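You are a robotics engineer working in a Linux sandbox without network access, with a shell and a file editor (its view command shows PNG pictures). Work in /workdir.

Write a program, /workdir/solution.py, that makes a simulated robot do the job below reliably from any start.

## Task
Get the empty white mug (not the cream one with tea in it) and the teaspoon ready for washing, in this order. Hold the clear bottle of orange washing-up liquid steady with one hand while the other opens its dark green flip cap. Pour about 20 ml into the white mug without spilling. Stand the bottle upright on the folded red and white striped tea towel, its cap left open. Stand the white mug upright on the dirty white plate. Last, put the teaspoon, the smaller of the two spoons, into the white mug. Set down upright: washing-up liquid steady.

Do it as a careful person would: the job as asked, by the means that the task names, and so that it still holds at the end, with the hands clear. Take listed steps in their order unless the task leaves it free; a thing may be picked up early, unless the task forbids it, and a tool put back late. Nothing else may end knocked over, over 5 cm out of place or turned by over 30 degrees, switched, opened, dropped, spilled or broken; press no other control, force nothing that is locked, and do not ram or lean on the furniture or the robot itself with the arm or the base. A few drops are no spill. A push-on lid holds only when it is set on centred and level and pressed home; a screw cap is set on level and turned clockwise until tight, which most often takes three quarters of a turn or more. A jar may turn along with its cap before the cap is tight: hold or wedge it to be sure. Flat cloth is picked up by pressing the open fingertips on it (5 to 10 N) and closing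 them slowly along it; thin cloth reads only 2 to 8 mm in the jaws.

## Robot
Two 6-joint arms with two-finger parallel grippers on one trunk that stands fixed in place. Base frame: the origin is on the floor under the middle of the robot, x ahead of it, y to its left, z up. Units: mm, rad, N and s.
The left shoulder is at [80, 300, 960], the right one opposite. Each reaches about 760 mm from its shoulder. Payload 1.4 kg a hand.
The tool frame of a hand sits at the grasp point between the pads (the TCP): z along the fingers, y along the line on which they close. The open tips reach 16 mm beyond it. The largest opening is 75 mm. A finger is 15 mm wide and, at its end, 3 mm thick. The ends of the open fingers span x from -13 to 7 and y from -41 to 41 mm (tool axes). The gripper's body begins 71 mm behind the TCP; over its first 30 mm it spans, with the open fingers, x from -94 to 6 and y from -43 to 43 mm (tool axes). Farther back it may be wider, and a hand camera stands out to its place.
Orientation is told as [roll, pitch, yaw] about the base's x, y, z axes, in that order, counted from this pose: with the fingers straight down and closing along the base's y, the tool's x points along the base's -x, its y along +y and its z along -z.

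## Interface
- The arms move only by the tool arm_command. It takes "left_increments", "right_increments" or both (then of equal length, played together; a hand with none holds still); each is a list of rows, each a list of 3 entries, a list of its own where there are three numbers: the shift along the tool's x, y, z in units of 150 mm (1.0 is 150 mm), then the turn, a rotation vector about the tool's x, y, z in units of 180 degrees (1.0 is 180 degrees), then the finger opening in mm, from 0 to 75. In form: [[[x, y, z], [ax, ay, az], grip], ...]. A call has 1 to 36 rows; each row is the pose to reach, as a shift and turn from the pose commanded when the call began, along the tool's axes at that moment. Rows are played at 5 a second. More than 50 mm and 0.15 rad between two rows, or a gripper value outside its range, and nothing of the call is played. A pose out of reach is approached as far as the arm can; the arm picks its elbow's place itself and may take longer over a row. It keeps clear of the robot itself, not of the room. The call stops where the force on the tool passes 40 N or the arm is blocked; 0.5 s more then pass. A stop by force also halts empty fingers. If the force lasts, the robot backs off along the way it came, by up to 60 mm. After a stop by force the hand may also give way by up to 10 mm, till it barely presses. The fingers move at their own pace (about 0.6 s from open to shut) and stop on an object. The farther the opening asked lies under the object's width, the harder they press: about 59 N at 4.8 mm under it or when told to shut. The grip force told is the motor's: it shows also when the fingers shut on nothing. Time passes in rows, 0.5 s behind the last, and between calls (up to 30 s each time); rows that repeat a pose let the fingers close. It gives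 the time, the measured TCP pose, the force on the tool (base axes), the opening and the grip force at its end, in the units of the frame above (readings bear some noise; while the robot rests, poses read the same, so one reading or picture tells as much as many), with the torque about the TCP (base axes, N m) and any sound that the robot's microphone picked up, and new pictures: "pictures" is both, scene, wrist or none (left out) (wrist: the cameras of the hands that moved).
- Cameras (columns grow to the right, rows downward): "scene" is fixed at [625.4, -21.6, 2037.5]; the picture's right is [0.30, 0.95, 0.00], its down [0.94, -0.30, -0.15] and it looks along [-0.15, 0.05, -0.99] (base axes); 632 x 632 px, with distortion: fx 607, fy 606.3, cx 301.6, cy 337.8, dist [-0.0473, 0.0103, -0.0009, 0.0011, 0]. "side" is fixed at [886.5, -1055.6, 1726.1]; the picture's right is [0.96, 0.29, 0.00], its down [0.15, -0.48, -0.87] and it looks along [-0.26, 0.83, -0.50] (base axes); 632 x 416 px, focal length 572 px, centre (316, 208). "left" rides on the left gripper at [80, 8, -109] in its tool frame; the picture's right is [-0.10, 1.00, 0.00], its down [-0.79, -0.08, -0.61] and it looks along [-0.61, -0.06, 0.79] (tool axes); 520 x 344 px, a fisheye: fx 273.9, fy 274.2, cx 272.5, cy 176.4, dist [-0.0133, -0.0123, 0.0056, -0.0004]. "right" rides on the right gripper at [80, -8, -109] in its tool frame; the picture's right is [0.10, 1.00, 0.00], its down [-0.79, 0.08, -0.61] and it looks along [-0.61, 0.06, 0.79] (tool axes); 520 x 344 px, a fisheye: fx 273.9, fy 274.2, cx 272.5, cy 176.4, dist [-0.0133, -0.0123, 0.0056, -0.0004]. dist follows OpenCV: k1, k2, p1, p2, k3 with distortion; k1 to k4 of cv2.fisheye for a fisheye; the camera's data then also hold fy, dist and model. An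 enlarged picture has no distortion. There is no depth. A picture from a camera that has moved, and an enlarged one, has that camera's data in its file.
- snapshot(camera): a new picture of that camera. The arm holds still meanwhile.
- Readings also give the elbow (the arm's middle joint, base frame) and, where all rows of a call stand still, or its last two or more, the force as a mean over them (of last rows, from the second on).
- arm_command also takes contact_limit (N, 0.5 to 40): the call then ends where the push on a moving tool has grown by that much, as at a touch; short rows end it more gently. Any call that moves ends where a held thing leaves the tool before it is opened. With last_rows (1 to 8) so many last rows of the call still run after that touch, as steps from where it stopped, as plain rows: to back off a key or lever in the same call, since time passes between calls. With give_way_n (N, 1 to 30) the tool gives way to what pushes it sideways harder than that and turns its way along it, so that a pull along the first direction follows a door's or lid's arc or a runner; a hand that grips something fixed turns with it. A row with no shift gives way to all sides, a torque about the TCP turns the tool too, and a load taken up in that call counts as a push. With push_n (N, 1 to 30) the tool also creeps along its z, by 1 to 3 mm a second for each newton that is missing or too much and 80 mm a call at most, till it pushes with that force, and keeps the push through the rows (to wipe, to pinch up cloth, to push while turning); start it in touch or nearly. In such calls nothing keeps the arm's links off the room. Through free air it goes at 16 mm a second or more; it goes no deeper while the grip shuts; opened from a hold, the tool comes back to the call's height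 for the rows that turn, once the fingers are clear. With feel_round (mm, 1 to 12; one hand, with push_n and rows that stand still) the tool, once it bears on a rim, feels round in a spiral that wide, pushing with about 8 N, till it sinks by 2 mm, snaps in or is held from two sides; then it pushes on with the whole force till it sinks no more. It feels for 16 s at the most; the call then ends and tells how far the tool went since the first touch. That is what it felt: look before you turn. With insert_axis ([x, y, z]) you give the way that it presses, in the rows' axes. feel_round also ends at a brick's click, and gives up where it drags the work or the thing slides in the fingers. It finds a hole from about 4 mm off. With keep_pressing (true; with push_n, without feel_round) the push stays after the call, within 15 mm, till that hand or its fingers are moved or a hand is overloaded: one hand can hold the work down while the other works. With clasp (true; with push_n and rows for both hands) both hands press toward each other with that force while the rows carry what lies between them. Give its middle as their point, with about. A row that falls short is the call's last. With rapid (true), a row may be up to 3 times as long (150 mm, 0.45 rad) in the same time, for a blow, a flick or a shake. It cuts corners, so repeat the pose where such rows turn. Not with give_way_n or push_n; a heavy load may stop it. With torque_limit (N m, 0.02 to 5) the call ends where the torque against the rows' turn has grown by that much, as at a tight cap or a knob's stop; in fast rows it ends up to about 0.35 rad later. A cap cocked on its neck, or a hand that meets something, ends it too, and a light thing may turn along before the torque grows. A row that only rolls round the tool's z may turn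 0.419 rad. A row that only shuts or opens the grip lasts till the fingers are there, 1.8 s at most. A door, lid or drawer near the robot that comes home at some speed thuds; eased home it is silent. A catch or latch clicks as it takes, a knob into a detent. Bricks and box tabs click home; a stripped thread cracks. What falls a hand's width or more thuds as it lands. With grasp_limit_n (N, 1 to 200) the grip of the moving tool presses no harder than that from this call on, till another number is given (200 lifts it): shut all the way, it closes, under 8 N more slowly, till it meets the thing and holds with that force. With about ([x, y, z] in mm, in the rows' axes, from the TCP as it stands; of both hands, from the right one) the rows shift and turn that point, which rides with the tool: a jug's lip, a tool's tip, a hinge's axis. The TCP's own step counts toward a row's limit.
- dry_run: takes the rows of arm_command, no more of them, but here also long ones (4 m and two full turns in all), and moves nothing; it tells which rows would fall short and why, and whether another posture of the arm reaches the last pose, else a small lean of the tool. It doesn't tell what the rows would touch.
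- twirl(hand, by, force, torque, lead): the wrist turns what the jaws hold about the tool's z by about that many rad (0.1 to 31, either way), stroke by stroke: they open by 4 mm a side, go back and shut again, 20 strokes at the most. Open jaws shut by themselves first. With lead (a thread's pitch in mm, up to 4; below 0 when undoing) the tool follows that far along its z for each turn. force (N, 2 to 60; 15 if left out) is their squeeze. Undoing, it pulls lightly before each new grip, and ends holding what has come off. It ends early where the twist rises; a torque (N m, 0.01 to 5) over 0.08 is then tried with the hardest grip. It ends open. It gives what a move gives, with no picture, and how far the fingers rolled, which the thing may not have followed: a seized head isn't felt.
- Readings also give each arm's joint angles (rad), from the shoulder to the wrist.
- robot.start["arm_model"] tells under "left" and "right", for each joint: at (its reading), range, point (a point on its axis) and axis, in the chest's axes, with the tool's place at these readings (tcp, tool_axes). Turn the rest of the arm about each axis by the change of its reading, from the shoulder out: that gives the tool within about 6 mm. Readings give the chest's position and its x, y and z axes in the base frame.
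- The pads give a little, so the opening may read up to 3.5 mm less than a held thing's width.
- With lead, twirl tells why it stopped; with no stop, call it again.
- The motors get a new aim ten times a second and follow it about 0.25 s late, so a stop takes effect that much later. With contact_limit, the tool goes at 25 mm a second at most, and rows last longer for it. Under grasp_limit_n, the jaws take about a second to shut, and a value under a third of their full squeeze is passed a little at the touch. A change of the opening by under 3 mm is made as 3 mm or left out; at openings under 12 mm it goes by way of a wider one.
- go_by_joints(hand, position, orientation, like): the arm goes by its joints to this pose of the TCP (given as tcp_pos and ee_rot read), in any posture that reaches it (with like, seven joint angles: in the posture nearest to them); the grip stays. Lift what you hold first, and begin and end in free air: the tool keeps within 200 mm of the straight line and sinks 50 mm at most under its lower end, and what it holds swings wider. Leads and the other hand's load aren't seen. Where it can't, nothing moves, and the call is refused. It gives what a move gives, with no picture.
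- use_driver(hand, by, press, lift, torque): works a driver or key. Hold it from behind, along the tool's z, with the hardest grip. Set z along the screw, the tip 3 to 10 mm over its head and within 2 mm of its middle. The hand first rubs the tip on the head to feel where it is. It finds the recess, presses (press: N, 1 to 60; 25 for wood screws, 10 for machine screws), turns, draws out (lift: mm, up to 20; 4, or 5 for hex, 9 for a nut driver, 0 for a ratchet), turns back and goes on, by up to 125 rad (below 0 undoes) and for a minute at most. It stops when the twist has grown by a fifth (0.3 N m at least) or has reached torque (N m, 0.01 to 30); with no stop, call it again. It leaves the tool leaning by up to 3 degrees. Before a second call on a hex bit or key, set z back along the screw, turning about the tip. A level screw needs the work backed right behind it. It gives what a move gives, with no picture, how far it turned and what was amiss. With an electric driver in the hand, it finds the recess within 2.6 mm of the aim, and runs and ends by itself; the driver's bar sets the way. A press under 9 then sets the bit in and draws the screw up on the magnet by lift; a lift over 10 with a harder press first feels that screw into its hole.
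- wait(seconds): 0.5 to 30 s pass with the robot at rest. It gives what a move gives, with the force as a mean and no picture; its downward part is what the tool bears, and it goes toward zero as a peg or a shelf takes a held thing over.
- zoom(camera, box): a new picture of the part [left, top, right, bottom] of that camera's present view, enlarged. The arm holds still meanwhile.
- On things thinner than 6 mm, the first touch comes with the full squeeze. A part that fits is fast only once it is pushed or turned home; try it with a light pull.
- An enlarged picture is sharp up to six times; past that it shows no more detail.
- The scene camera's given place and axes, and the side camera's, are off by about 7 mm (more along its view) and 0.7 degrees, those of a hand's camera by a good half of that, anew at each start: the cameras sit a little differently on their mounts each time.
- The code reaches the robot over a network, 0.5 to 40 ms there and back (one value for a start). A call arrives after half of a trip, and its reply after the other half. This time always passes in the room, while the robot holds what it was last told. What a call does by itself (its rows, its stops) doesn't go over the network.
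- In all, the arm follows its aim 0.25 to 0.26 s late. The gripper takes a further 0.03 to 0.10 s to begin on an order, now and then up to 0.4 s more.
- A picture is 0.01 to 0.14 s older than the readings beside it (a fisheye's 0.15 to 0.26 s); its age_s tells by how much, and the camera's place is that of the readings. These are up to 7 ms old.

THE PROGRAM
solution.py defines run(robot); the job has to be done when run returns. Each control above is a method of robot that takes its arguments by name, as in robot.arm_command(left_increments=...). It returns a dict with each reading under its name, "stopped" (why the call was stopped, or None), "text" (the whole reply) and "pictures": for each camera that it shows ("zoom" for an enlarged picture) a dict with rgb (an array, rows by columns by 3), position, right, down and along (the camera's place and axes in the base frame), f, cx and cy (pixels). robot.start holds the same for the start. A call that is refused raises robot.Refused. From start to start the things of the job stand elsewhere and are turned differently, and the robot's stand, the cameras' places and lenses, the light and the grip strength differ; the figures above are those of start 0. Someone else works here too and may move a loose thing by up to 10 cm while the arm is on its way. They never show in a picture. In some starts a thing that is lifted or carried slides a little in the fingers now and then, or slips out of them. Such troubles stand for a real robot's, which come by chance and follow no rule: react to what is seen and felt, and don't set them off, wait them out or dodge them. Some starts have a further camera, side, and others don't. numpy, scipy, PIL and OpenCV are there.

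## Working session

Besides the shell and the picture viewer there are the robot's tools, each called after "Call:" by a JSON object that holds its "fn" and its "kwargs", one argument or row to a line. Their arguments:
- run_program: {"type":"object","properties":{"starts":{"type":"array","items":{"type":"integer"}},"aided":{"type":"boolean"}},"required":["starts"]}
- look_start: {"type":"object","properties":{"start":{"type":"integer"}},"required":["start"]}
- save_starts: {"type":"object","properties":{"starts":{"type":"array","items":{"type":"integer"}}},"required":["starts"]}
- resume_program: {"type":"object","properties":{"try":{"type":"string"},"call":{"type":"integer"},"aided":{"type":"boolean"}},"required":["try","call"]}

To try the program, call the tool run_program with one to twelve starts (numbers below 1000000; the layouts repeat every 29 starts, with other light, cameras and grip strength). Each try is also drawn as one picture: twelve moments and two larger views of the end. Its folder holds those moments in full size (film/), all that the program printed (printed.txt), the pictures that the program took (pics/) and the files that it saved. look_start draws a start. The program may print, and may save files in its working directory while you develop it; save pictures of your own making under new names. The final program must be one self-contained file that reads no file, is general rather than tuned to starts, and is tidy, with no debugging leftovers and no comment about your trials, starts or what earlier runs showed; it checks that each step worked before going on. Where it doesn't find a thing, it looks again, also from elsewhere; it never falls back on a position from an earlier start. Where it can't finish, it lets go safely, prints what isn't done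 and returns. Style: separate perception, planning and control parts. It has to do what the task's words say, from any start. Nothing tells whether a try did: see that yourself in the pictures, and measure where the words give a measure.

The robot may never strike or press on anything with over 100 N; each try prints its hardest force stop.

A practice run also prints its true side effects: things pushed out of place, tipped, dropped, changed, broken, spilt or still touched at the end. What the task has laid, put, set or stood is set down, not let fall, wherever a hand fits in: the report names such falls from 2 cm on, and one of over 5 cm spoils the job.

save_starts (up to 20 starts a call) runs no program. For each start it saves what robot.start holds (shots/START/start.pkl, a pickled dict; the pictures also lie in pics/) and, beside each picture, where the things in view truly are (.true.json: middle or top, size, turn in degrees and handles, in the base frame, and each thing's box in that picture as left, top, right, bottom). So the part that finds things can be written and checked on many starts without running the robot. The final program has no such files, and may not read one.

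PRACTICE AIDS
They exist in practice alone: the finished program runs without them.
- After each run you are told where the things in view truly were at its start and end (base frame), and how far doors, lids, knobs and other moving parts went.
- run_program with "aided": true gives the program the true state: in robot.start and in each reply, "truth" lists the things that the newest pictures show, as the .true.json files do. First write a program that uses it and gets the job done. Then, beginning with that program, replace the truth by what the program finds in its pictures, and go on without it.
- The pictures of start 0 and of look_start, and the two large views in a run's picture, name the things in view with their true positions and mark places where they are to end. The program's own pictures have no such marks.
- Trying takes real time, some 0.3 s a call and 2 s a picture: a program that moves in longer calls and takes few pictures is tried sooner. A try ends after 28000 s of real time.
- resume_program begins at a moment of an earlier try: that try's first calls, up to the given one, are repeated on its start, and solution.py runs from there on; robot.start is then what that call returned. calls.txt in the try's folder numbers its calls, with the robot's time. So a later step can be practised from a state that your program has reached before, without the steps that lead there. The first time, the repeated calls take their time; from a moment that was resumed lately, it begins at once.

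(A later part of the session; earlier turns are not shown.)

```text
truly, at the start (base frame, mm): washing-up liquid bottle middle [531.0, 158.0, 1007.0], turned 2.0 degrees; flip lid middle [531.0, 157.0, 1118.0], turned to -0.0 degrees (shut 0.0, open 150.0); mug middle [545.0, 373.0, 947.0], turned -22.0 degrees; folded tea towel middle [763.0, 23.0, 908.0], turned 99.0 degrees; side plate middle [497.0, -109.0, 910.0], turned 167.0 degrees; teaspoon middle [476.0, -344.0, 907.0], turned 144.0 degrees; cutlery drawer middle [609.0, 150.0, 754.0], slid to 0.0 (shut 0.0, open 400.0); tumbler middle [600.0, -570.0, 946.0], turned -90.0 degrees; food cupboard door middle [424.0, -351.0, 503.0], turned to 0.0 degrees (shut 0.0, open 100.0); utensil drawer middle [608.0, 150.0, 600.0], slid to 0.0 (shut 0.0, open 400.0); mug middle [740.0, -370.0, 947.0], turned -125.0 degrees
truly, at the end (base frame, mm): washing-up liquid bottle middle [757.0, 25.0, 1023.0], turned 152.0 degrees; flip lid middle [744.0, 0.0, 1135.0], turned to 150.0 degrees (shut 0.0, open 150.0); mug middle [538.0, -126.0, 954.0], turned -17.0 degrees; folded tea towel middle [767.0, 22.0, 908.0], turned 99.0 degrees; side plate middle [497.0, -109.0, 910.0], turned 167.0 degrees; teaspoon middle [538.0, -107.0, 977.0], turned -138.0 degrees
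truly, parts that move: flip lid turns from 0 (shut) to 150 (open) degrees: -0 at the start, -0 to 150 on the way, 150 at the end; cutlery drawer slides from 0 (shut) to 400 (open) mm: 0 at the start, 0 to 0 on the way, 0 at the end; food cupboard door turns from 0 (shut) to 100 (open) degrees: 0 at the start, 0 to 0 on the way, 0 at the end; utensil drawer slides from 0 (shut) to 400 (open) mm: 0 at the start, 0 to 0 on the way, 0 at the end; kettle lid turns from 0 (shut) to 82 (open) degrees: -0 at the start, -0 to -0 on the way, -0 at the end; kettle switch turns from 0 (shut) to 14 (open) degrees: 0 at the start, 0 to 0 on the way, 0 at the end
[5 9s] note plate (531,-104,900,0) 0.85  
[5 9s] note towel (796,30,900,10) 0.94  
[6 9s] note bottle (559,162,900,1) 0.61 lid 0 [ 531  158 1007] y2.0 t0
[7 9s] note mug (557,385,899,-20) 0.79  [545 373 947] y-22.0 t0
[8 9s] tint 0.00 n221
[14 9s] note spoon (511,-335,899,144) 0.45  [ 476 -344  907] y144.0 t0
[37 59s] gripped left bottle NECK y-74 p20 gap 32.2 miss [-0.5 -1.  -0.3]
[41 62s] TROUBLE the bottle has slipped
Looking again, as the bottle has slipped.
[47 70s] note bottle (553,166,900,0) 0.59 lid 0 [ 524  162 1007] y1.0 t0
[82 124s] gripped left bottle NECK y-74 p20 gap 32.2 miss [ 0.2 -0.9 -0.4]
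[86 127s] lifted bottle w 2.7 z 933.0 gap 32.0
[103 141s] set bottle (568,136,900,111) miss [10.4 -0.8  1.5]
[108 149s] note bottle (569,134,900,111) 0.60 lid 0 [ 540  130 1007] y110.0 t0
[130 176s] gripped left bottle  y-59 p0 gap 45.8 miss [-0.2 -0.  -0.7]
[134 181s] sight right bottle 0.39 [ 7.7  2.7 -1.9] [-0.5 -0.5 -3.6] sd [5.9 5.  4.8] chi 5
[144 197s] pinch 28.6
[153 217s] lid 132
[159 222s] lifted bottle w 2.7 z 936.0 gap 45.6
[165 226s] confirm mug 96 0.73/0.73
[175 233s] watch 0.52 [1.2 3.8 3.7] [-2.5  4.7  2.2]
[183 244s] tint 1.29 n221
[191 251s] confirm towel 44 0.47/0.46
[198 256s] set bottle (784,34,916,148) miss [ 4.8 -0.2 11.9]
[202 264s] note towel (800,28,900,10) 0.87  
[204 264s] note bottle (787,29,916,151) 0.48 lid 143 [ 757   25 1023] y152.0 t0
[223 290s] gripped left mug  y-31 p40 gap 8.0 miss [ 0.6 -0.5  0.2]
[226 292s] lifted mug w 2.8 z 933.0 gap 7.8
[237 300s] confirm plate 44 0.88/0.88
[243 305s] set mug (531,-104,906,-19) miss [ 8.6 -8.9 10.1]
[250 314s] note mug (553,-115,905,-14) 0.81  [ 538 -126  954] y-17.0 t0
[275 344s] gripped right spoon  y-32 p78 gap 7.6 miss [-1.   2.1  5.5]
[276 345s] lifted spoon w 0.0 z 932.0 gap 7.6
[281 358s] confirm mug 61 0.70/0.71
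[288 366s] note bottle (787,29,915,147) 0.48 lid 132 [ 757   25 1023] y152.0 t0
[290 366s] mouth change 0.074
[290 366s] cpu 65

start 5: the program ran to its end; ended at 279 s after 228 calls; force stops 0; side effects: none; picture: runs/048_start5/film.png
truly, at the start (base frame, mm): washing-up liquid bottle middle [555.0, 126.0, 1007.0], turned 39.0 degrees; flip lid middle [556.0, 125.0, 1118.0], turned to -0.0 degrees (shut 0.0, open 150.0); mug middle [548.0, 338.0, 947.0], turned 152.0 degrees; folded tea towel middle [738.0, 23.0, 908.0], turned 120.0 degrees; side plate middle [485.0, -186.0, 910.0], turned 89.0 degrees; teaspoon middle [564.0, -403.0, 907.0], turned 14.0 degrees; cutlery drawer middle [609.0, 150.0, 754.0], slid to 0.0 (shut 0.0, open 400.0); tumbler middle [600.0, -570.0, 946.0], turned -90.0 degrees; food cupboard door middle [424.0, -351.0, 503.0], turned to 0.0 degrees (shut 0.0, open 100.0); utensil drawer middle [608.0, 150.0, 600.0], slid to 0.0 (shut 0.0, open 400.0); mug middle [740.0, -370.0, 947.0], turned -125.0 degrees
truly, at the end (base frame, mm): washing-up liquid bottle middle [737.0, 24.0, 1023.0], turned 172.0 degrees; flip lid middle [733.0, -4.0, 1136.0], turned to 144.3 degrees (shut 0.0, open 150.0); mug middle [474.0, -175.0, 954.0], turned 146.0 degrees; folded tea towel middle [741.0, 22.0, 908.0], turned 121.0 degrees; side plate middle [485.0, -186.0, 910.0], turned 89.0 degrees; teaspoon middle [478.0, -204.0, 977.0], turned 62.0 degrees
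truly, parts that move: flip lid turns from 0 (shut) to 150 (open) degrees: -0 at the start, -0 to 144.3 on the way, 144.3 at the end; cutlery drawer slides from 0 (shut) to 400 (open) mm: 0 at the start, 0 to 0 on the way, 0 at the end; food cupboard door turns from 0 (shut) to 100 (open) degrees: 0 at the start, 0 to 0 on the way, 0 at the end; utensil drawer slides from 0 (shut) to 400 (open) mm: 0 at the start, 0 to 0 on the way, 0 at the end; kettle lid turns from 0 (shut) to 82 (open) degrees: -0 at the start, -0 to -0 on the way, -0 at the end; kettle switch turns from 0 (shut) to 14 (open) degrees: 0 at the start, 0 to 0 on the way, 0 at the end
[5 9s] note plate (479,-172,900,0) 0.82  
[5 9s] note towel (728,36,900,29) 0.92  
[6 9s] note bottle (545,136,899,39) 0.75 lid 0 [ 555  126 1007] y39.0 t0
[7 9s] note mug (551,340,899,152) 0.89  [548 338 947] y152.0 t0
[8 9s] tint 0.07 n112
[9 9s] note spoon (560,-386,900,14) 0.61  [ 564 -403  907] y14.0 t0
[31 52s] gripped left bottle NECK y-65 p20 gap 32.3 miss [-1.  -0.4 -0.1]
[35 55s] lifted bottle w 2.6 z 933.0 gap 32.3
[50 66s] set bottle (532,148,900,122) miss [ 5.7 -1.  -0.5]
[55 73s] note bottle (536,151,899,123) 0.72 lid 0 [ 546  141 1007] y122.0 t0
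[72 96s] gripped left bottle  y-58 p0 gap 45.4 miss [ 1.2  0.4 -0. ]
[77 100s] lifted bottle w 2.7 z 927.0 gap 45.4
[86 106s] set bottle (454,106,900,114) miss [ 3.2 -0.1 -1.4]
[100 127s] pinch 29.1
[107 145s] lid 132
[111 149s] lifted bottle w 2.7 z 934.0 gap 45.4
[118 154s] confirm mug 96 0.75/0.75
[128 161s] watch 0.46 [ 0.9  0.4 -4.6] [ 4.7  0.7 -2.5]
[136 172s] tint 0.51 n112
[142 176s] confirm towel 31 0.29/0.38
[151 183s] set bottle (728,36,916,172) miss [ 4.6 -0.4  2.7]
[157 192s] note bottle (727,37,916,171) 0.62 lid 132 [ 737   24 1023] y172.0 t0
[169 210s] gripped left mug  y-57 p29 gap 8.3 miss [0.7 1.  0.4]
[173 213s] lifted mug w 2.2 z 937.0 gap 7.7
[185 222s] confirm plate 55 0.87/0.88
[194 228s] set mug (479,-172,906,152) miss [4.6 0.3 2.4]
[200 237s] note mug (483,-171,905,146) 0.88  [ 474 -175  954] y146.0 t0
[217 258s] gripped right spoon  y15 p52 gap 6.7 miss [-4.1  2.2  3.9]
[218 260s] lifted spoon w 0.0 z 930.0 gap 6.7
[220 265s] confirm mug 36 0.76/0.75
[228 277s] mouth change 0.409
[228 277s] cpu 32

start 6: the program ran to its end; ended at 284 s after 235 calls; force stops 0; side effects: none; picture: runs/048_start6/film.png
truly, at the start (base frame, mm): washing-up liquid bottle middle [481.0, 16.0, 1007.0], turned -10.0 degrees; flip lid middle [481.0, 15.0, 1118.0], turned to -0.0 degrees (shut 0.0, open 150.0); mug middle [514.0, 175.0, 947.0], turned 33.0 degrees; folded tea towel middle [749.0, -61.0, 908.0], turned 126.0 degrees; side plate middle [468.0, -175.0, 910.0], turned 6.0 degrees; teaspoon middle [492.0, -377.0, 907.0], turned -160.0 degrees; cutlery drawer middle [559.0, 100.0, 754.0], slid to 0.0 (shut 0.0, open 400.0); food cupboard door middle [374.0, -401.0, 503.0], turned to 0.0 degrees (shut 0.0, open 100.0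); tumbler middle [550.0, -620.0, 946.0], turned -90.0 degrees; mug middle [690.0, -420.0, 947.0], turned -125.0 degrees; utensil drawer middle [558.0, 100.0, 600.0], slid to 0.0 (shut 0.0, open 400.0); mug middle [730.0, -260.0, 947.0], turned -70.0 degrees; spoon middle [705.0, 285.0, 909.0], turned -16.0 degrees; fork middle [725.0, 375.0, 911.0], turned 18.0 degrees
truly, at the end (base frame, mm): washing-up liquid bottle middle [740.0, -63.0, 1023.0], turned 19.0 degrees; flip lid middle [731.0, -37.0, 1135.0], turned to 150.0 degrees (shut 0.0, open 150.0); mug middle [489.0, -173.0, 954.0], turned 26.0 degrees; folded tea towel middle [751.0, -60.0, 908.0], turned 126.0 degrees; side plate middle [468.0, -175.0, 910.0], turned 6.0 degrees; teaspoon middle [482.0, -166.0, 975.0], turned -140.0 degrees
truly, parts that move: flip lid turns from 0 (shut) to 150 (open) degrees: -0 at the start, -0 to 150 on the way, 150 at the end; cutlery drawer slides from 0 (shut) to 400 (open) mm: 0 at the start, 0 to 0 on the way, 0 at the end; food cupboard door turns from 0 (shut) to 100 (open) degrees: 0 at the start, 0 to 0 on the way, 0 at the end; utensil drawer slides from 0 (shut) to 400 (open) mm: 0 at the start, 0 to 0 on the way, 0 at the end; kettle lid turns from 0 (shut) to 82 (open) degrees: -0 at the start, -0 to -0 on the way, -0 at the end; kettle switch turns from 0 (shut) to 14 (open) degrees: 0 at the start, 0 to 0 on the way, 0 at the end
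[5 9s] note plate (474,-176,899,0) 0.77  
[5 9s] note towel (754,-60,900,35) 0.95  
[6 9s] note bottle (485,15,900,-11) 0.71 lid 0 [ 481   16 1007] y-10.0 t0
[7 9s] note mug (501,165,899,33) 0.79  [514 175 947] y33.0 t0
[8 9s] tint 0.08 n54
[9 9s] note spoon (499,-380,900,-158) 0.67  [ 492 -377  907] y-160.0 t0
[30 46s] gripped left bottle  y-11 p0 gap 45.6 miss [ 0.1 -0.5  0.2]
[35 50s] lifted bottle w 2.4 z 935.0 gap 45.6
[47 59s] set bottle (394,58,900,-66) miss [ 4.1 -1.1 -1.1]
[51 64s] sight right bottle 0.33 [ 2.   4.7 -6.6] [-0.4  1.7 -1.6] sd [6.3 4.6 4.7] chi 3
[60 77s] pinch 28.6
[67 95s] lid 132
[71 99s] lifted bottle w 2.9 z 928.0 gap 45.5
[84 110s] set bottle (490,4,900,0) miss [ 3.5 -0.5  0. ]
[90 117s] note bottle (491,1,900,1) 0.58 lid 132 [ 487    2 1007] y1.0 t0
[106 141s] gripped right bottle  y1 p0 gap 45.5 miss [-0.4  0.3 -0.1]
[111 144s] lifted bottle w 2.3 z 935.0 gap 45.5
[121 152s] confirm mug 76 0.78/0.77
[131 158s] watch 0.36 [-6.3 -0.1 -1.8] [-1.9 -0.9  1.3]
[140 170s] tint 0.52 n54
[150 178s] confirm towel 22 0.55/0.68
[159 185s] set bottle (748,-61,916,20) miss [ 3.5  3.6 -1.1]
[165 193s] note bottle (747,-61,915,19) 0.55 lid 143 [ 740  -63 1023] y19.0 t0
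[177 210s] gripped left mug  y-76 p29 gap 9.2 miss [1.6 1.2 1.5]
[181 214s] lifted mug w 2.3 z 934.0 gap 7.5
[189 219s] confirm plate 57 0.83/0.84
[196 224s] set mug (474,-176,906,36) miss [ 2.9 -0.8  5.8]
[202 232s] note mug (479,-182,906,26) 0.73  [ 489 -173  954] y26.0 t0
[222 262s] gripped right spoon  y20 p70 gap 7.3 miss [-0.8  1.8  0.7]
[223 264s] lifted spoon w 0.0 z 933.0 gap 7.3
[227 273s] confirm mug 0
[235 281s] mouth change 0.371
[235 281s] cpu 29

start 10: the program ran to its end; ended at 296 s after 239 calls; force stops 0; side effects: none; picture: runs/048_start10/film.png
truly, at the start (base frame, mm): washing-up liquid bottle middle [471.0, 130.0, 1007.0], turned -16.0 degrees; flip lid middle [471.0, 129.0, 1118.0], turned to -0.0 degrees (shut 0.0, open 150.0); mug middle [444.0, 273.0, 947.0], turned -169.0 degrees; folded tea towel middle [748.0, 14.0, 908.0], turned 171.0 degrees; side plate middle [491.0, -114.0, 910.0], turned -68.0 degrees; teaspoon middle [509.0, -305.0, 907.0], turned 161.0 degrees; tumbler middle [600.0, -570.0, 946.0], turned -90.0 degrees; food cupboard door middle [424.0, -351.0, 503.0], turned to 0.0 degrees (shut 0.0, open 100.0); cutlery drawer middle [609.0, 150.0, 754.0], slid to 0.0 (shut 0.0, open 400.0); mug middle [740.0, -370.0, 947.0], turned -125.0 degrees
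truly, at the end (base frame, mm): washing-up liquid bottle middle [747.0, -2.0, 1023.0], turned 16.0 degrees; flip lid middle [739.0, 24.0, 1136.0], turned to 146.3 degrees (shut 0.0, open 150.0); mug middle [482.0, -126.0, 954.0], turned -168.0 degrees; folded tea towel middle [753.0, 15.0, 908.0], turned 171.0 degrees; side plate middle [491.0, -114.0, 910.0], turned -68.0 degrees; teaspoon middle [510.0, -110.0, 974.0], turned -132.0 degrees
truly, parts that move: flip lid turns from 0 (shut) to 150 (open) degrees: -0 at the start, -0 to 146.3 on the way, 146.3 at the end; food cupboard door turns from 0 (shut) to 100 (open) degrees: 0 at the start, 0 to 0 on the way, 0 at the end; cutlery drawer slides from 0 (shut) to 400 (open) mm: 0 at the start, 0 to 0 on the way, 0 at the end; utensil drawer slides from 0 (shut) to 400 (open) mm: 0 at the start, 0 to 0 on the way, 0 at the end; kettle lid turns from 0 (shut) to 82 (open) degrees: -0 at the start, -0 to -0 on the way, -0 at the end; kettle switch turns from 0 (shut) to 14 (open) degrees: 0 at the start, 0 to 0 on the way, 0 at the end
[5 9s] note plate (499,-119,900,0) 0.85  
[5 9s] note towel (756,8,900,80) 0.94  
[6 9s] note bottle (480,127,899,-15) 0.62 lid 0 [ 471  130 1007] y-16.0 t0
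[7 9s] note mug (472,272,899,-171) 0.81  [444 273 947] y-169.0 t0
[8 9s] tint 0.12 n224
[9 9s] note spoon (515,-309,900,160) 0.58  [ 509 -305  907] y161.0 t0
[30 51s] gripped left bottle  y-15 p0 gap 45.6 miss [-0.1 -0.5  0.6]
[34 54s] lifted bottle w 2.9 z 936.0 gap 45.6
[43 60s] set bottle (550,112,900,1) miss [ 3.1  0.3 -1.1]
[48 67s] note bottle (554,112,899,0) 0.61 lid 0 [ 546  116 1007] y2.0 t0
[55 77s] sight right bottle 0.40 [ 2.7 -4.8 -2.5] [-2.1 -0.1  0.9] sd [5.7 5.6 4.7] chi 2
[69 102s] gripped right bottle  y0 p0 gap 45.4 miss [ 1.5  1.1 -1. ]
[75 107s] lifted bottle w 2.9 z 934.0 gap 45.4
[90 119s] set bottle (514,46,900,87) miss [-0.6  1.3 -2.8]
[103 136s] pinch 28.7
[110 155s] lid 132
[113 158s] lifted bottle w 2.9 z 936.0 gap 45.4
[119 162s] confirm mug 96 0.74/0.74
[129 169s] watch 0.50 [ 3.4 -1.3 -1.5] [ 0.8 -2.5 -0.8]
[140 182s] tint 0.58 n224
[151 190s] confirm towel 55 0.50/0.51
[162 198s] set bottle (747,4,916,24) miss [ 5.8  1.5 -1.5]
[167 207s] note towel (762,10,900,80) 0.86  
[169 207s] note bottle (755,-7,916,16) 0.48 lid 143 [ 747   -2 1023] y16.0 t0
[181 226s] gripped left mug  y-41 p39 gap 7.6 miss [-0.9 -0.2  0.3]
[185 229s] lifted mug w 2.2 z 934.0 gap 7.4
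[194 235s] confirm plate 42 0.87/0.87
[199 239s] set mug (499,-119,906,-172) miss [ 3.7 -9.1 11.1]
[207 247s] note mug (507,-126,905,-170) 0.78  [ 482 -126  954] y-168.0 t0
[227 278s] gripped right spoon  y-16 p69 gap 8.0 miss [-5.2 -2.9  1.8]
[228 280s] lifted spoon w 0.0 z 932.0 gap 8.0
[230 284s] confirm mug 59 0.65/0.65
[239 292s] mouth change 0.348
[239 292s] cpu 40

start 11: the program ran to its end; ended at 384 s after 300 calls; force stops 0; side effects: none; picture: runs/048_start11/film.png
truly, at the start (base frame, mm): washing-up liquid bottle middle [483.0, 64.0, 1007.0], turned 35.0 degrees; flip lid middle [484.0, 63.0, 1118.0], turned to -0.0 degrees (shut 0.0, open 150.0); mug middle [545.0, 234.0, 947.0], turned 25.0 degrees; folded tea towel middle [770.0, -30.0, 908.0], turned -90.0 degrees; side plate middle [580.0, -170.0, 910.0], turned -90.0 degrees; teaspoon middle [637.0, -349.0, 907.0], turned -158.0 degrees; food cupboard door middle [474.0, -401.0, 503.0], turned to 0.0 degrees (shut 0.0, open 100.0); tumbler middle [650.0, -620.0, 946.0], turned -90.0 degrees; mug middle [790.0, -420.0, 947.0], turned -125.0 degrees; cutlery drawer middle [659.0, 100.0, 754.0], slid to 0.0 (shut 0.0, open 400.0); mug middle [830.0, -260.0, 947.0], turned -70.0 degrees
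truly, at the end (base frame, mm): washing-up liquid bottle middle [750.0, -33.0, 1023.0], turned 19.0 degrees; flip lid middle [741.0, -8.0, 1138.0], turned to 138.0 degrees (shut 0.0, open 150.0); mug middle [599.0, -174.0, 954.0], turned -14.0 degrees; folded tea towel middle [771.0, -29.0, 908.0], turned -90.0 degrees; side plate middle [581.0, -170.0, 910.0], turned -89.0 degrees; teaspoon middle [591.0, -156.0, 975.0], turned -134.0 degrees
truly, parts that move: flip lid turns from 0 (shut) to 150 (open) degrees: -0 at the start, -0 to 138 on the way, 138 at the end; food cupboard door turns from 0 (shut) to 100 (open) degrees: 0 at the start, 0 to 0 on the way, 0 at the end; cutlery drawer slides from 0 (shut) to 400 (open) mm: 0 at the start, 0 to 0 on the way, 0 at the end; kettle lid turns from 0 (shut) to 82 (open) degrees: -0 at the start, -0 to -0 on the way, -0 at the end; kettle switch turns from 0 (shut) to 14 (open) degrees: 0 at the start, 0 to 0 on the way, 0 at the end; utensil drawer slides from 0 (shut) to 400 (open) mm: 0 at the start, 0 to 0 on the way, 0 at the end
[5 9s] note plate (571,-173,900,0) 0.82  
[5 9s] note towel (764,-30,900,0) 0.95  
[6 9s] note bottle (475,63,899,34) 0.59 lid 0 [ 483   64 1007] y35.0 t0
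[7 9s] note mug (520,229,899,24) 0.57  [545 234 947] y25.0 t0
[8 9s] tint 0.06 n200
[9 9s] note spoon (627,-351,899,-157) 0.63  [ 637 -349  907] y-158.0 t0
[31 49s] gripped right bottle  y35 p0 gap 45.6 miss [ 0.5 -0.6  0.1]
[36 53s] lifted bottle w 2.9 z 931.0 gap 45.6
[47 61s] set bottle (502,118,900,91) miss [3.1 1.1 1.9]
[59 76s] pinch 28.8
[66 94s] lid 132
[69 98s] lifted bottle w 2.9 z 931.0 gap 45.6
[73 100s] confirm mug 96 0.73/0.73
[83 107s] watch 0.50 [ 0.5  3.4 -0.7] [-2.2  2.1 -1.9]
[92 119s] tint 1.68 n200
[102 126s] confirm towel 62 0.52/0.52
[109 131s] set bottle (747,-36,916,20) miss [4.7 6.4 4.8]
[116 140s] note bottle (746,-36,916,19) 0.51 lid 132 [ 750  -33 1023] y19.0 t0
[129 160s] gripped left mug  y-5 p50 gap 6.3 miss [-0.4 -0.9  0.5]
[133 163s] lifted mug w 2.4 z 933.0 gap 6.3
[147 174s] set mug (502,-8,900,-14) miss [1.3 1.2 1.8]
[153 182s] note mug (499,-14,899,-12) 0.63  [525 -16 947] y-13.0 t0
[165 202s] gripped right mug  y37 p50 gap 6.6 miss [ 0.9 -0.2  0.8]
[168 205s] lifted mug w 2.7 z 934.0 gap 6.6
[173 208s] confirm plate 58 0.84/0.85
[182 214s] set mug (572,-173,906,-12) miss [ 4.2 -1.1 -0.3]
[188 221s] note mug (574,-173,906,-12) 0.62  [ 599 -174  954] y-14.0 t0
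[197 234s] TROUBLE the right hand does not see the spoon where it was
[197 234s] sight right spoon 0.28 [3.8 2.  0.4] [-0.5  1.2  3.2] sd [4.5 4.6 3.9] chi 1
Looking again, as the right hand does not see the spoon where it was.
[205 240s] note spoon (688,-314,900,-158) 0.56  [ 699 -311  907] y-158.0 t5
[214 261s] mouth change 0.000
[224 273s] TROUBLE the right hand cannot reach along its way
Looking again, as the right hand cannot reach along its way.
[241 297s] mouth change 0.000
[248 307s] sight right spoon 0.37 [1.6 1.8 4.3] [-0.1  1.5  2.5] sd [4.6 5.3 4.2] chi 4
[260 329s] gripped right spoon  y13 p41 gap 5.1 miss [-6.9 -3.1  1.1]
[261 330s] lifted spoon w 0.0 z 933.0 gap 5.1
[267 339s] set spoon (502,-404,900,125) miss [ 4.4 -0.5  4.5]
[274 345s] note spoon (500,-405,900,125) 0.58  [ 511 -403  907] y126.0 t0
[289 367s] gripped right spoon  y-53 p70 gap 7.8 miss [-2.9 -3.7 -1.4]
[290 369s] lifted spoon w 0.0 z 931.0 gap 7.8
[292 374s] confirm mug 61 0.72/0.75
[300 382s] mouth change 0.255
[300 382s] cpu 46

start 12: the program ran to its end; ended at 413 s after 321 calls; force stops 0; side effects: none; picture: runs/048_start12/film.png
truly, at the start (base frame, mm): washing-up liquid bottle middle [494.0, 99.0, 1007.0], turned 15.0 degrees; flip lid middle [494.0, 98.0, 1118.0], turned to -0.0 degrees (shut 0.0, open 150.0); mug middle [622.0, 328.0, 947.0], turned -149.0 degrees; folded tea towel middle [770.0, -30.0, 908.0], turned -90.0 degrees; side plate middle [580.0, -170.0, 910.0], turned -90.0 degrees; teaspoon middle [618.0, -335.0, 907.0], turned 165.0 degrees; cutlery drawer middle [659.0, 100.0, 754.0], slid to 0.0 (shut 0.0, open 400.0); food cupboard door middle [474.0, -401.0, 503.0], turned to 0.0 degrees (shut 0.0, open 100.0); tumbler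 middle [650.0, -620.0, 946.0], turned -90.0 degrees; mug middle [790.0, -420.0, 947.0], turned -125.0 degrees; mug middle [830.0, -260.0, 947.0], turned -70.0 degrees; utensil drawer middle [658.0, 100.0, 600.0], slid to 0.0 (shut 0.0, open 400.0); spoon middle [805.0, 285.0, 909.0], turned -16.0 degrees
truly, at the end (base frame, mm): washing-up liquid bottle middle [763.0, -38.0, 1023.0], turned 13.0 degrees; flip lid middle [757.0, -11.0, 1136.0], turned to 145.8 degrees (shut 0.0, open 150.0); mug middle [573.0, -182.0, 954.0], turned -123.0 degrees; folded tea towel middle [774.0, -29.0, 908.0], turned -90.0 degrees; side plate middle [580.0, -170.0, 910.0], turned -90.0 degrees; teaspoon middle [604.0, -169.0, 977.0], turned -179.0 degrees
truly, parts that move: flip lid turns from 0 (shut) to 150 (open) degrees: -0 at the start, -0 to 145.8 on the way, 145.8 at the end; cutlery drawer slides from 0 (shut) to 400 (open) mm: 0 at the start, 0 to 0 on the way, 0 at the end; food cupboard door turns from 0 (shut) to 100 (open) degrees: 0 at the start, 0 to 0 on the way, 0 at the end; utensil drawer slides from 0 (shut) to 400 (open) mm: 0 at the start, 0 to 0 on the way, 0 at the end; kettle lid turns from 0 (shut) to 82 (open) degrees: -0 at the start, -0 to -0 on the way, -0 at the end; kettle switch turns from 0 (shut) to 14 (open) degrees: 0 at the start, 0 to 0 on the way, 0 at the end
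[5 9s] note plate (582,-176,900,0) 0.82  
[5 9s] note towel (774,-30,900,0) 0.95  
[6 9s] note bottle (494,95,900,16) 0.59 lid 0 [ 494   99 1007] y15.0 t0
[7 9s] note mug (635,339,899,-146) 0.54  [622 328 947] y-149.0 t0
[8 9s] tint 0.05 n203
[9 9s] note spoon (622,-340,900,166) 0.65  [ 618 -335  907] y165.0 t0
[30 51s] gripped left bottle  y15 p0 gap 45.6 miss [-0.6  0.  -0.9]
[34 54s] lifted bottle w 2.5 z 936.0 gap 45.6
[49 66s] set bottle (502,-32,900,-79) miss [-1.2 -3.6  1.6]
[53 71s] sight right bottle 0.40 [ 4.3 -1.1 -2.8] [ 1.   1.1 -3.7] sd [5.2 4.9 4.8] chi 2
[65 92s] pinch 28.1
[72 110s] lid 132
[76 114s] lifted bottle w 2.8 z 931.0 gap 45.5
[90 126s] confirm mug 96 0.70/0.70
[100 134s] watch 0.44 [7.9 8.  1.3] [-1.4 -0.2  2.1]
[111 147s] tint 0.50 n203
[130 163s] set bottle (544,184,900,6) miss [ 4.7 -3.5 -9.3]
[135 171s] note bottle (548,176,899,7) 0.57 lid 143 [ 548  179 1007] y6.0 t0
[154 205s] gripped right bottle  y6 p0 gap 45.5 miss [ 0.  -0.3  1. ]
[160 210s] lifted bottle w 2.5 z 933.0 gap 45.5
[167 215s] confirm towel 69 0.47/0.48
[175 221s] set bottle (757,-36,916,20) miss [5.1 0.7 0.5]
[180 230s] note towel (778,-30,900,0) 0.83  
[182 230s] note bottle (769,-41,915,13) 0.49 lid 143 [ 763  -38 1023] y13.0 t0
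[194 249s] gripped left mug  y-17 p29 gap 8.2 miss [ 0.5 -2.3  2.5]
[200 254s] lifted mug w 2.5 z 938.0 gap 8.0
[213 264s] set mug (508,-2,900,-114) miss [ 4.5 -1.9  4. ]
[220 272s] note mug (512,2,899,-114) 0.61  [504 -10 947] y-115.0 t0
[232 292s] gripped right mug  y55 p50 gap 6.8 miss [ 1.1 -1.1  0.4]
[236 295s] lifted mug w 2.2 z 931.0 gap 6.7
[241 299s] confirm plate 72 0.84/0.84
[248 304s] set mug (582,-176,906,-120) miss [ 4.5  0.3 -0.5]
[254 310s] note mug (586,-172,906,-123) 0.60  [ 573 -182  954] y-123.0 t0
[274 342s] gripped right spoon  y-12 p52 gap 5.6 miss [-4.6  0.5  5.9]
[275 344s] lifted spoon w 0.0 z 929.0 gap 5.6
[282 352s] set spoon (496,-476,900,101) miss [ 2.8  0.6 -1.7]
[290 359s] note spoon (498,-474,899,102) 0.59  [ 493 -466  907] y101.0 t0
[304 380s] gripped right spoon  y-74 p71 gap 7.0 miss [-0.5 -1.9  2.3]
[305 382s] lifted spoon w 0.0 z 931.0 gap 7.0
[312 400s] confirm mug 63 0.75/0.76
[321 409s] mouth change 0.243
[321 409s] cpu 44

start 13: the program ran to its end; ended at 405 s after 310 calls; force stops 0; side effects: none; picture: runs/048_start13/film.png
truly, at the start (base frame, mm): washing-up liquid bottle middle [472.0, 160.0, 1007.0], turned 71.0 degrees; flip lid middle [473.0, 160.0, 1118.0], turned to -0.0 degrees (shut 0.0, open 150.0); mug middle [577.0, 282.0, 947.0], turned -168.0 degrees; folded tea towel middle [745.0, 8.0, 908.0], turned 165.0 degrees; side plate middle [530.0, -120.0, 910.0], turned -90.0 degrees; teaspoon middle [533.0, -391.0, 907.0], turned 87.0 degrees; cutlery drawer middle [609.0, 150.0, 754.0], slid to 0.0 (shut 0.0, open 400.0); food cupboard door middle [424.0, -351.0, 503.0], turned to 0.0 degrees (shut 0.0, open 100.0); tumbler middle [600.0, -570.0, 946.0], turned -90.0 degrees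; utensil drawer middle [608.0, 150.0, 600.0], slid to 0.0 (shut 0.0, open 400.0)
truly, at the end (base frame, mm): washing-up liquid bottle middle [735.0, 17.0, 1023.0], turned 170.0 degrees; flip lid middle [730.0, -10.0, 1135.0], turned to 149.2 degrees (shut 0.0, open 150.0); mug middle [516.0, -115.0, 954.0], turned -169.0 degrees; folded tea towel middle [748.0, 7.0, 908.0], turned 165.0 degrees; side plate middle [530.0, -120.0, 910.0], turned -90.0 degrees; teaspoon middle [551.0, -113.0, 975.0], turned 167.0 degrees
truly, parts that move: flip lid turns from 0 (shut) to 150 (open) degrees: -0 at the start, -0 to 149.2 on the way, 149.2 at the end; cutlery drawer slides from 0 (shut) to 400 (open) mm: 0 at the start, 0 to 0 on the way, 0 at the end; food cupboard door turns from 0 (shut) to 100 (open) degrees: 0 at the start, 0 to 0 on the way, 0 at the end; utensil drawer slides from 0 (shut) to 400 (open) mm: 0 at the start, 0 to 0 on the way, 0 at the end; kettle lid turns from 0 (shut) to 82 (open) degrees: -0 at the start, -0 to -0 on the way, -0 at the end; kettle switch turns from 0 (shut) to 14 (open) degrees: 0 at the start, 0 to 0 on the way, 0 at the end
[5 9s] note plate (539,-119,899,0) 0.72  
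[5 9s] note towel (752,4,900,75) 0.93  
[6 9s] note bottle (483,157,899,69) 0.58 lid 0 [ 472  160 1007] y71.0 t0
[7 9s] note mug (608,282,899,-167) 0.93  [577 282 947] y-168.0 t0
[8 9s] tint 0.10 n69
[9 9s] note spoon (540,-389,899,86) 0.74  [ 533 -391  907] y87.0 t0
[32 56s] gripped right bottle NECK y9 p0 gap 31.7 miss [-1.9  0.8 -0.1]
[37 60s] lifted bottle w 3.0 z 931.0 gap 31.3
[50 70s] set bottle (496,196,900,140) miss [-0.3  6.3  2.6]
[56 78s] note bottle (497,198,900,143) 0.58 lid 0 [ 485  202 1007] y145.0 t0
[73 101s] gripped left bottle  y-36 p0 gap 45.5 miss [-2.1  0.4  0.5]
[77 104s] lifted bottle w 3.0 z 933.0 gap 45.5
[87 112s] set bottle (472,82,900,116) miss [1.5 0.7 0.3]
[103 139s] pinch 32.6
[106 144s] pinch 28.8
[113 163s] lid 143
[116 166s] lifted bottle w 2.8 z 935.0 gap 45.4
[126 174s] confirm mug 72 0.76/0.77
[136 181s] watch 0.41 [13.3 -3.4 -4.7] [-0.3  4.6 -1. ]
[145 193s] tint 1.47 n69
[150 196s] confirm towel 49 0.40/0.48
[159 203s] set bottle (752,4,916,168) miss [ 4.3 -1.6 -0. ]
[164 211s] note towel (760,2,900,75) 0.83  
[165 211s] note bottle (743,13,915,169) 0.50 lid 143 [ 735   17 1023] y170.0 t0
[181 240s] gripped left mug  y-38 p30 gap 7.6 miss [-0.3 -1.9 -0.1]
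[186 244s] lifted mug w 2.5 z 931.0 gap 7.6
[195 250s] confirm plate 58 0.82/0.84
[201 255s] set mug (539,-119,906,-167) miss [ 3.4 -2.8 10.4]
[207 262s] note mug (543,-111,905,-170) 0.88  [ 516 -115  954] y-169.0 t0
[224 286s] gripped right spoon  y-45 p75 gap 5.8 miss [ 0.  -0.4  0.8]
[225 288s] lifted spoon w 0.0 z 930.0 gap 5.8
[232 295s] set spoon (454,-446,900,68) miss [ 0.8  1.9 -1.7]
[245 303s] note spoon (444,-448,899,66) 0.58  [ 437 -450  907] y67.0 t13
[260 330s] gripped right spoon  y-122 p89 gap 8.1 miss [ 0.2 -6.6 -0.5]
[263 333s] TROUBLE the spoon has slipped
Looking again, as the spoon has slipped.
[266 337s] REFUSED go_by_joints right [ 415.7 -477.   989.2]
[271 341s] note spoon (434,-444,899,74) 0.62  [ 427 -446  907] y77.0 t18
[281 359s] mouth change 0.000
[296 379s] gripped right spoon  y-119 p87 gap 8.3 miss [ 0.4 -7.3 -1.8]
[297 380s] lifted spoon w 0.0 z 932.0 gap 8.3
[302 394s] confirm mug 30 0.78/0.85
[310 402s] mouth change 0.428
[310 402s] cpu 45

start 16: the program ran to its end; ended at 268 s after 203 calls; force stops 0; side effects: none; picture: runs/048_start16/film.png
truly, at the start (base frame, mm): washing-up liquid bottle middle [453.0, 53.0, 1007.0], turned -107.0 degrees; flip lid middle [452.0, 53.0, 1118.0], turned to -0.0 degrees (shut 0.0, open 150.0); mug middle [495.0, 346.0, 947.0], turned 25.0 degrees; folded tea towel middle [753.0, -2.0, 908.0], turned -33.0 degrees; side plate middle [530.0, -120.0, 910.0], turned -90.0 degrees; teaspoon middle [598.0, -341.0, 907.0], turned 68.0 degrees; cutlery drawer middle [609.0, 150.0, 754.0], slid to 0.0 (shut 0.0, open 400.0); tumbler middle [600.0, -570.0, 946.0], turned -90.0 degrees; food cupboard door middle [424.0, -351.0, 503.0], turned to 0.0 degrees (shut 0.0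, open 100.0); utensil drawer middle [608.0, 150.0, 600.0], slid to 0.0 (shut 0.0, open 400.0); mug middle [740.0, -370.0, 947.0], turned -125.0 degrees
truly, at the end (base frame, mm): washing-up liquid bottle middle [740.0, -4.0, 1023.0], turned -155.0 degrees; flip lid middle [752.0, -29.0, 1135.0], turned to 150.0 degrees (shut 0.0, open 150.0); mug middle [554.0, -111.0, 954.0], turned 28.0 degrees; folded tea towel middle [756.0, -1.0, 908.0], turned -33.0 degrees; side plate middle [530.0, -120.0, 910.0], turned -90.0 degrees; teaspoon middle [552.0, -103.0, 977.0], turned -135.0 degrees
truly, parts that move: flip lid turns from 0 (shut) to 150 (open) degrees: -0 at the start, -0 to 150 on the way, 150 at the end; cutlery drawer slides from 0 (shut) to 400 (open) mm: 0 at the start, 0 to 0 on the way, 0 at the end; food cupboard door turns from 0 (shut) to 100 (open) degrees: 0 at the start, 0 to 0 on the way, 0 at the end; utensil drawer slides from 0 (shut) to 400 (open) mm: 0 at the start, 0 to 0 on the way, 0 at the end; kettle lid turns from 0 (shut) to 82 (open) degrees: -0 at the start, -0 to -0 on the way, -0 at the end; kettle switch turns from 0 (shut) to 14 (open) degrees: 0 at the start, 0 to 0 on the way, 0 at the end
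[5 9s] note plate (529,-118,900,0) 0.79  
[5 9s] note towel (750,2,900,55) 0.94  
[6 9s] note bottle (452,54,900,-106) 0.65 lid 0 [ 453   53 1007] y-107.0 t0
[7 9s] note mug (475,339,900,24) 0.81  [495 346 947] y25.0 t0
[8 9s] tint 0.15 n111
[9 9s] note spoon (600,-338,899,68) 0.78  [ 598 -341  907] y68.0 t0
[30 46s] gripped right bottle  y72 p0 gap 45.6 miss [ 0.6 -0.   1. ]
[34 51s] sight left bottle 0.36 [-4.2 -7.5  1.6] [ 0.6 -1.9 -0.9] sd [6.6 4.7 5.4] chi 3
[45 67s] pinch 28.8
[52 86s] lid 143
[57 90s] lifted bottle w 2.9 z 928.0 gap 45.6
[62 94s] confirm mug 96 0.73/0.74
[72 101s] watch 0.43 [-2.  -3.1  5.4] [-0.   2.1 -1.4]
[81 112s] tint 1.78 n111
[88 118s] confirm towel 51 0.43/0.43
[95 123s] set bottle (736,-4,916,-156) miss [2.6 4.6 0.6]
[100 132s] note towel (754,2,900,55) 0.89  
[101 132s] note bottle (740,0,916,-155) 0.69 lid 132 [ 740   -4 1023] y-155.0 t0
[114 152s] gripped left mug  y-6 p29 gap 8.4 miss [-0.2 -0.1  0.8]
[118 155s] lifted mug w 2.4 z 935.0 gap 8.1
[128 162s] confirm plate 69 0.84/0.85
[137 169s] set mug (529,-118,906,24) miss [ 3.9 -9.6  3.9]
[143 177s] note mug (538,-117,906,29) 0.76  [ 554 -111  954] y28.0 t0
[160 203s] gripped right spoon  y53 p52 gap 5.4 miss [-6.5  3.2 -7.2]
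[162 205s] lifted spoon w 0.0 z 930.0 gap 5.4
[168 212s] set spoon (472,-308,900,81) miss [-0.1  2.   6.5]
[175 218s] note spoon (469,-306,900,80) 0.67  [ 467 -307  907] y79.0 t13
[189 241s] gripped right spoon  y-93 p88 gap 7.8 miss [ 1.  -3.2 -3.9]
[190 243s] lifted spoon w 0.0 z 932.0 gap 7.8
[195 257s] confirm mug 27 0.75/0.75
[203 266s] mouth change 0.668
[203 266s] cpu 28

start 18: the program ran to its end; ended at 263 s after 221 calls; force stops 0; side effects: none; picture: runs/048_start18/film.png
truly, at the start (base frame, mm): washing-up liquid bottle middle [528.0, -388.0, 1007.0], turned -11.0 degrees; flip lid middle [528.0, -389.0, 1118.0], turned to -0.0 degrees (shut 0.0, open 150.0); mug middle [689.0, -148.0, 947.0], turned 85.0 degrees; folded tea towel middle [585.0, -614.0, 908.0], turned -51.0 degrees; side plate middle [269.0, -577.0, 910.0], turned 140.0 degrees; teaspoon middle [119.0, -643.0, 907.0], turned -54.0 degrees; cutlery drawer middle [572.0, -360.0, 754.0], slid to 0.0 (shut 0.0, open 400.0); utensil drawer middle [572.0, -359.0, 600.0], slid to 0.0 (shut 0.0, open 400.0)
truly, at the end (base frame, mm): washing-up liquid bottle middle [577.0, -608.0, 1023.0], turned -18.0 degrees; flip lid middle [586.0, -582.0, 1135.0], turned to 150.0 degrees (shut 0.0, open 150.0); mug middle [285.0, -557.0, 954.0], turned 72.0 degrees; folded tea towel middle [586.0, -615.0, 908.0], turned -51.0 degrees; side plate middle [269.0, -577.0, 910.0], turned 140.0 degrees; teaspoon middle [274.0, -600.0, 980.0], turned 71.0 degrees
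truly, parts that move: flip lid turns from 0 (shut) to 150 (open) degrees: -0 at the start, -0 to 150 on the way, 150 at the end; cutlery drawer slides from 0 (shut) to 400 (open) mm: 0 at the start, 0 to 0 on the way, 0 at the end; utensil drawer slides from 0 (shut) to 400 (open) mm: 0 at the start, 0 to 0 on the way, 0 at the end; kettle switch turns from 0 (shut) to 14 (open) degrees: 0 at the start, 0 to 0 on the way, 0 at the end; kettle lid turns from 0 (shut) to 82 (open) degrees: -0 at the start, -0 to -0 on the way, -0 at the end; food cupboard door turns from 0 (shut) to 100 (open) degrees: 0 at the start, 0 to 0 on the way, 0 at the end
[5 9s] note plate (267,-577,899,0) 0.82  
[5 9s] note towel (582,-616,900,40) 0.93  
[6 9s] note bottle (528,-393,900,-13) 0.72 lid 0 [ 528 -388 1007] y-11.0 t0
[7 9s] note mug (691,-171,900,83) 0.82  [ 689 -148  947] y85.0 t0
[8 9s] tint 0.05 n113
[9 9s] note spoon (117,-643,899,-54) 0.63  [ 119 -643  907] y-54.0 t0
[25 41s] gripped right bottle  y-14 p0 gap 45.5 miss [0.2 0.1 0.9]
[30 44s] lifted bottle w 2.6 z 933.0 gap 45.5
[41 53s] set bottle (490,-236,900,-18) miss [ 3.6 -0.4 -0.9]
[46 59s] note bottle (491,-238,900,-18) 0.75 lid 0 [ 489 -234 1007] y-16.0 t0
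[61 78s] gripped right bottle  y-27 p0 gap 45.5 miss [-1.4  2.   0.2]
[65 81s] lifted bottle w 2.3 z 934.0 gap 45.5
[81 93s] set bottle (562,-152,900,74) miss [5.7 0.4 2.5]
[92 106s] pinch 27.8
[99 125s] lid 143
[103 129s] lifted bottle w 2.7 z 932.0 gap 45.5
[106 130s] confirm mug 96 0.75/0.75
[116 137s] watch 0.38 [ 8.  -1.   3.2] [-2.8  0.5 -3.4]
[124 148s] tint 0.47 n113
[135 156s] confirm towel 38 0.40/0.40
[140 160s] set bottle (582,-616,916,-12) miss [ 3.8 -0.7 14.1]
[146 168s] note bottle (574,-613,916,-19) 0.57 lid 143 [ 577 -608 1023] y-18.0 t0
[160 189s] gripped right mug  y-5 p29 gap 10.1 miss [ 0.3 -0.3  1.2]
[165 193s] lifted mug w 2.6 z 937.0 gap 7.2
[177 202s] confirm plate 70 0.86/0.86
[181 205s] TROUBLE the mug has slipped
Looking again, as the mug has slipped.
[187 212s] note bottle (575,-613,916,-16) 0.56 lid 132 [ 577 -608 1023] y-18.0 t0
[189 212s] note mug (277,-575,906,72) 0.85  [ 285 -557  954] y72.0 t0
[209 240s] gripped right spoon  y-53 p52 gap 6.7 miss [-5.5  2.9  3.6]
[210 242s] lifted spoon w 0.0 z 929.0 gap 6.7
[213 250s] confirm mug 15 0.28/0.78
[221 260s] mouth change 0.419
[221 260s] cpu 33
```

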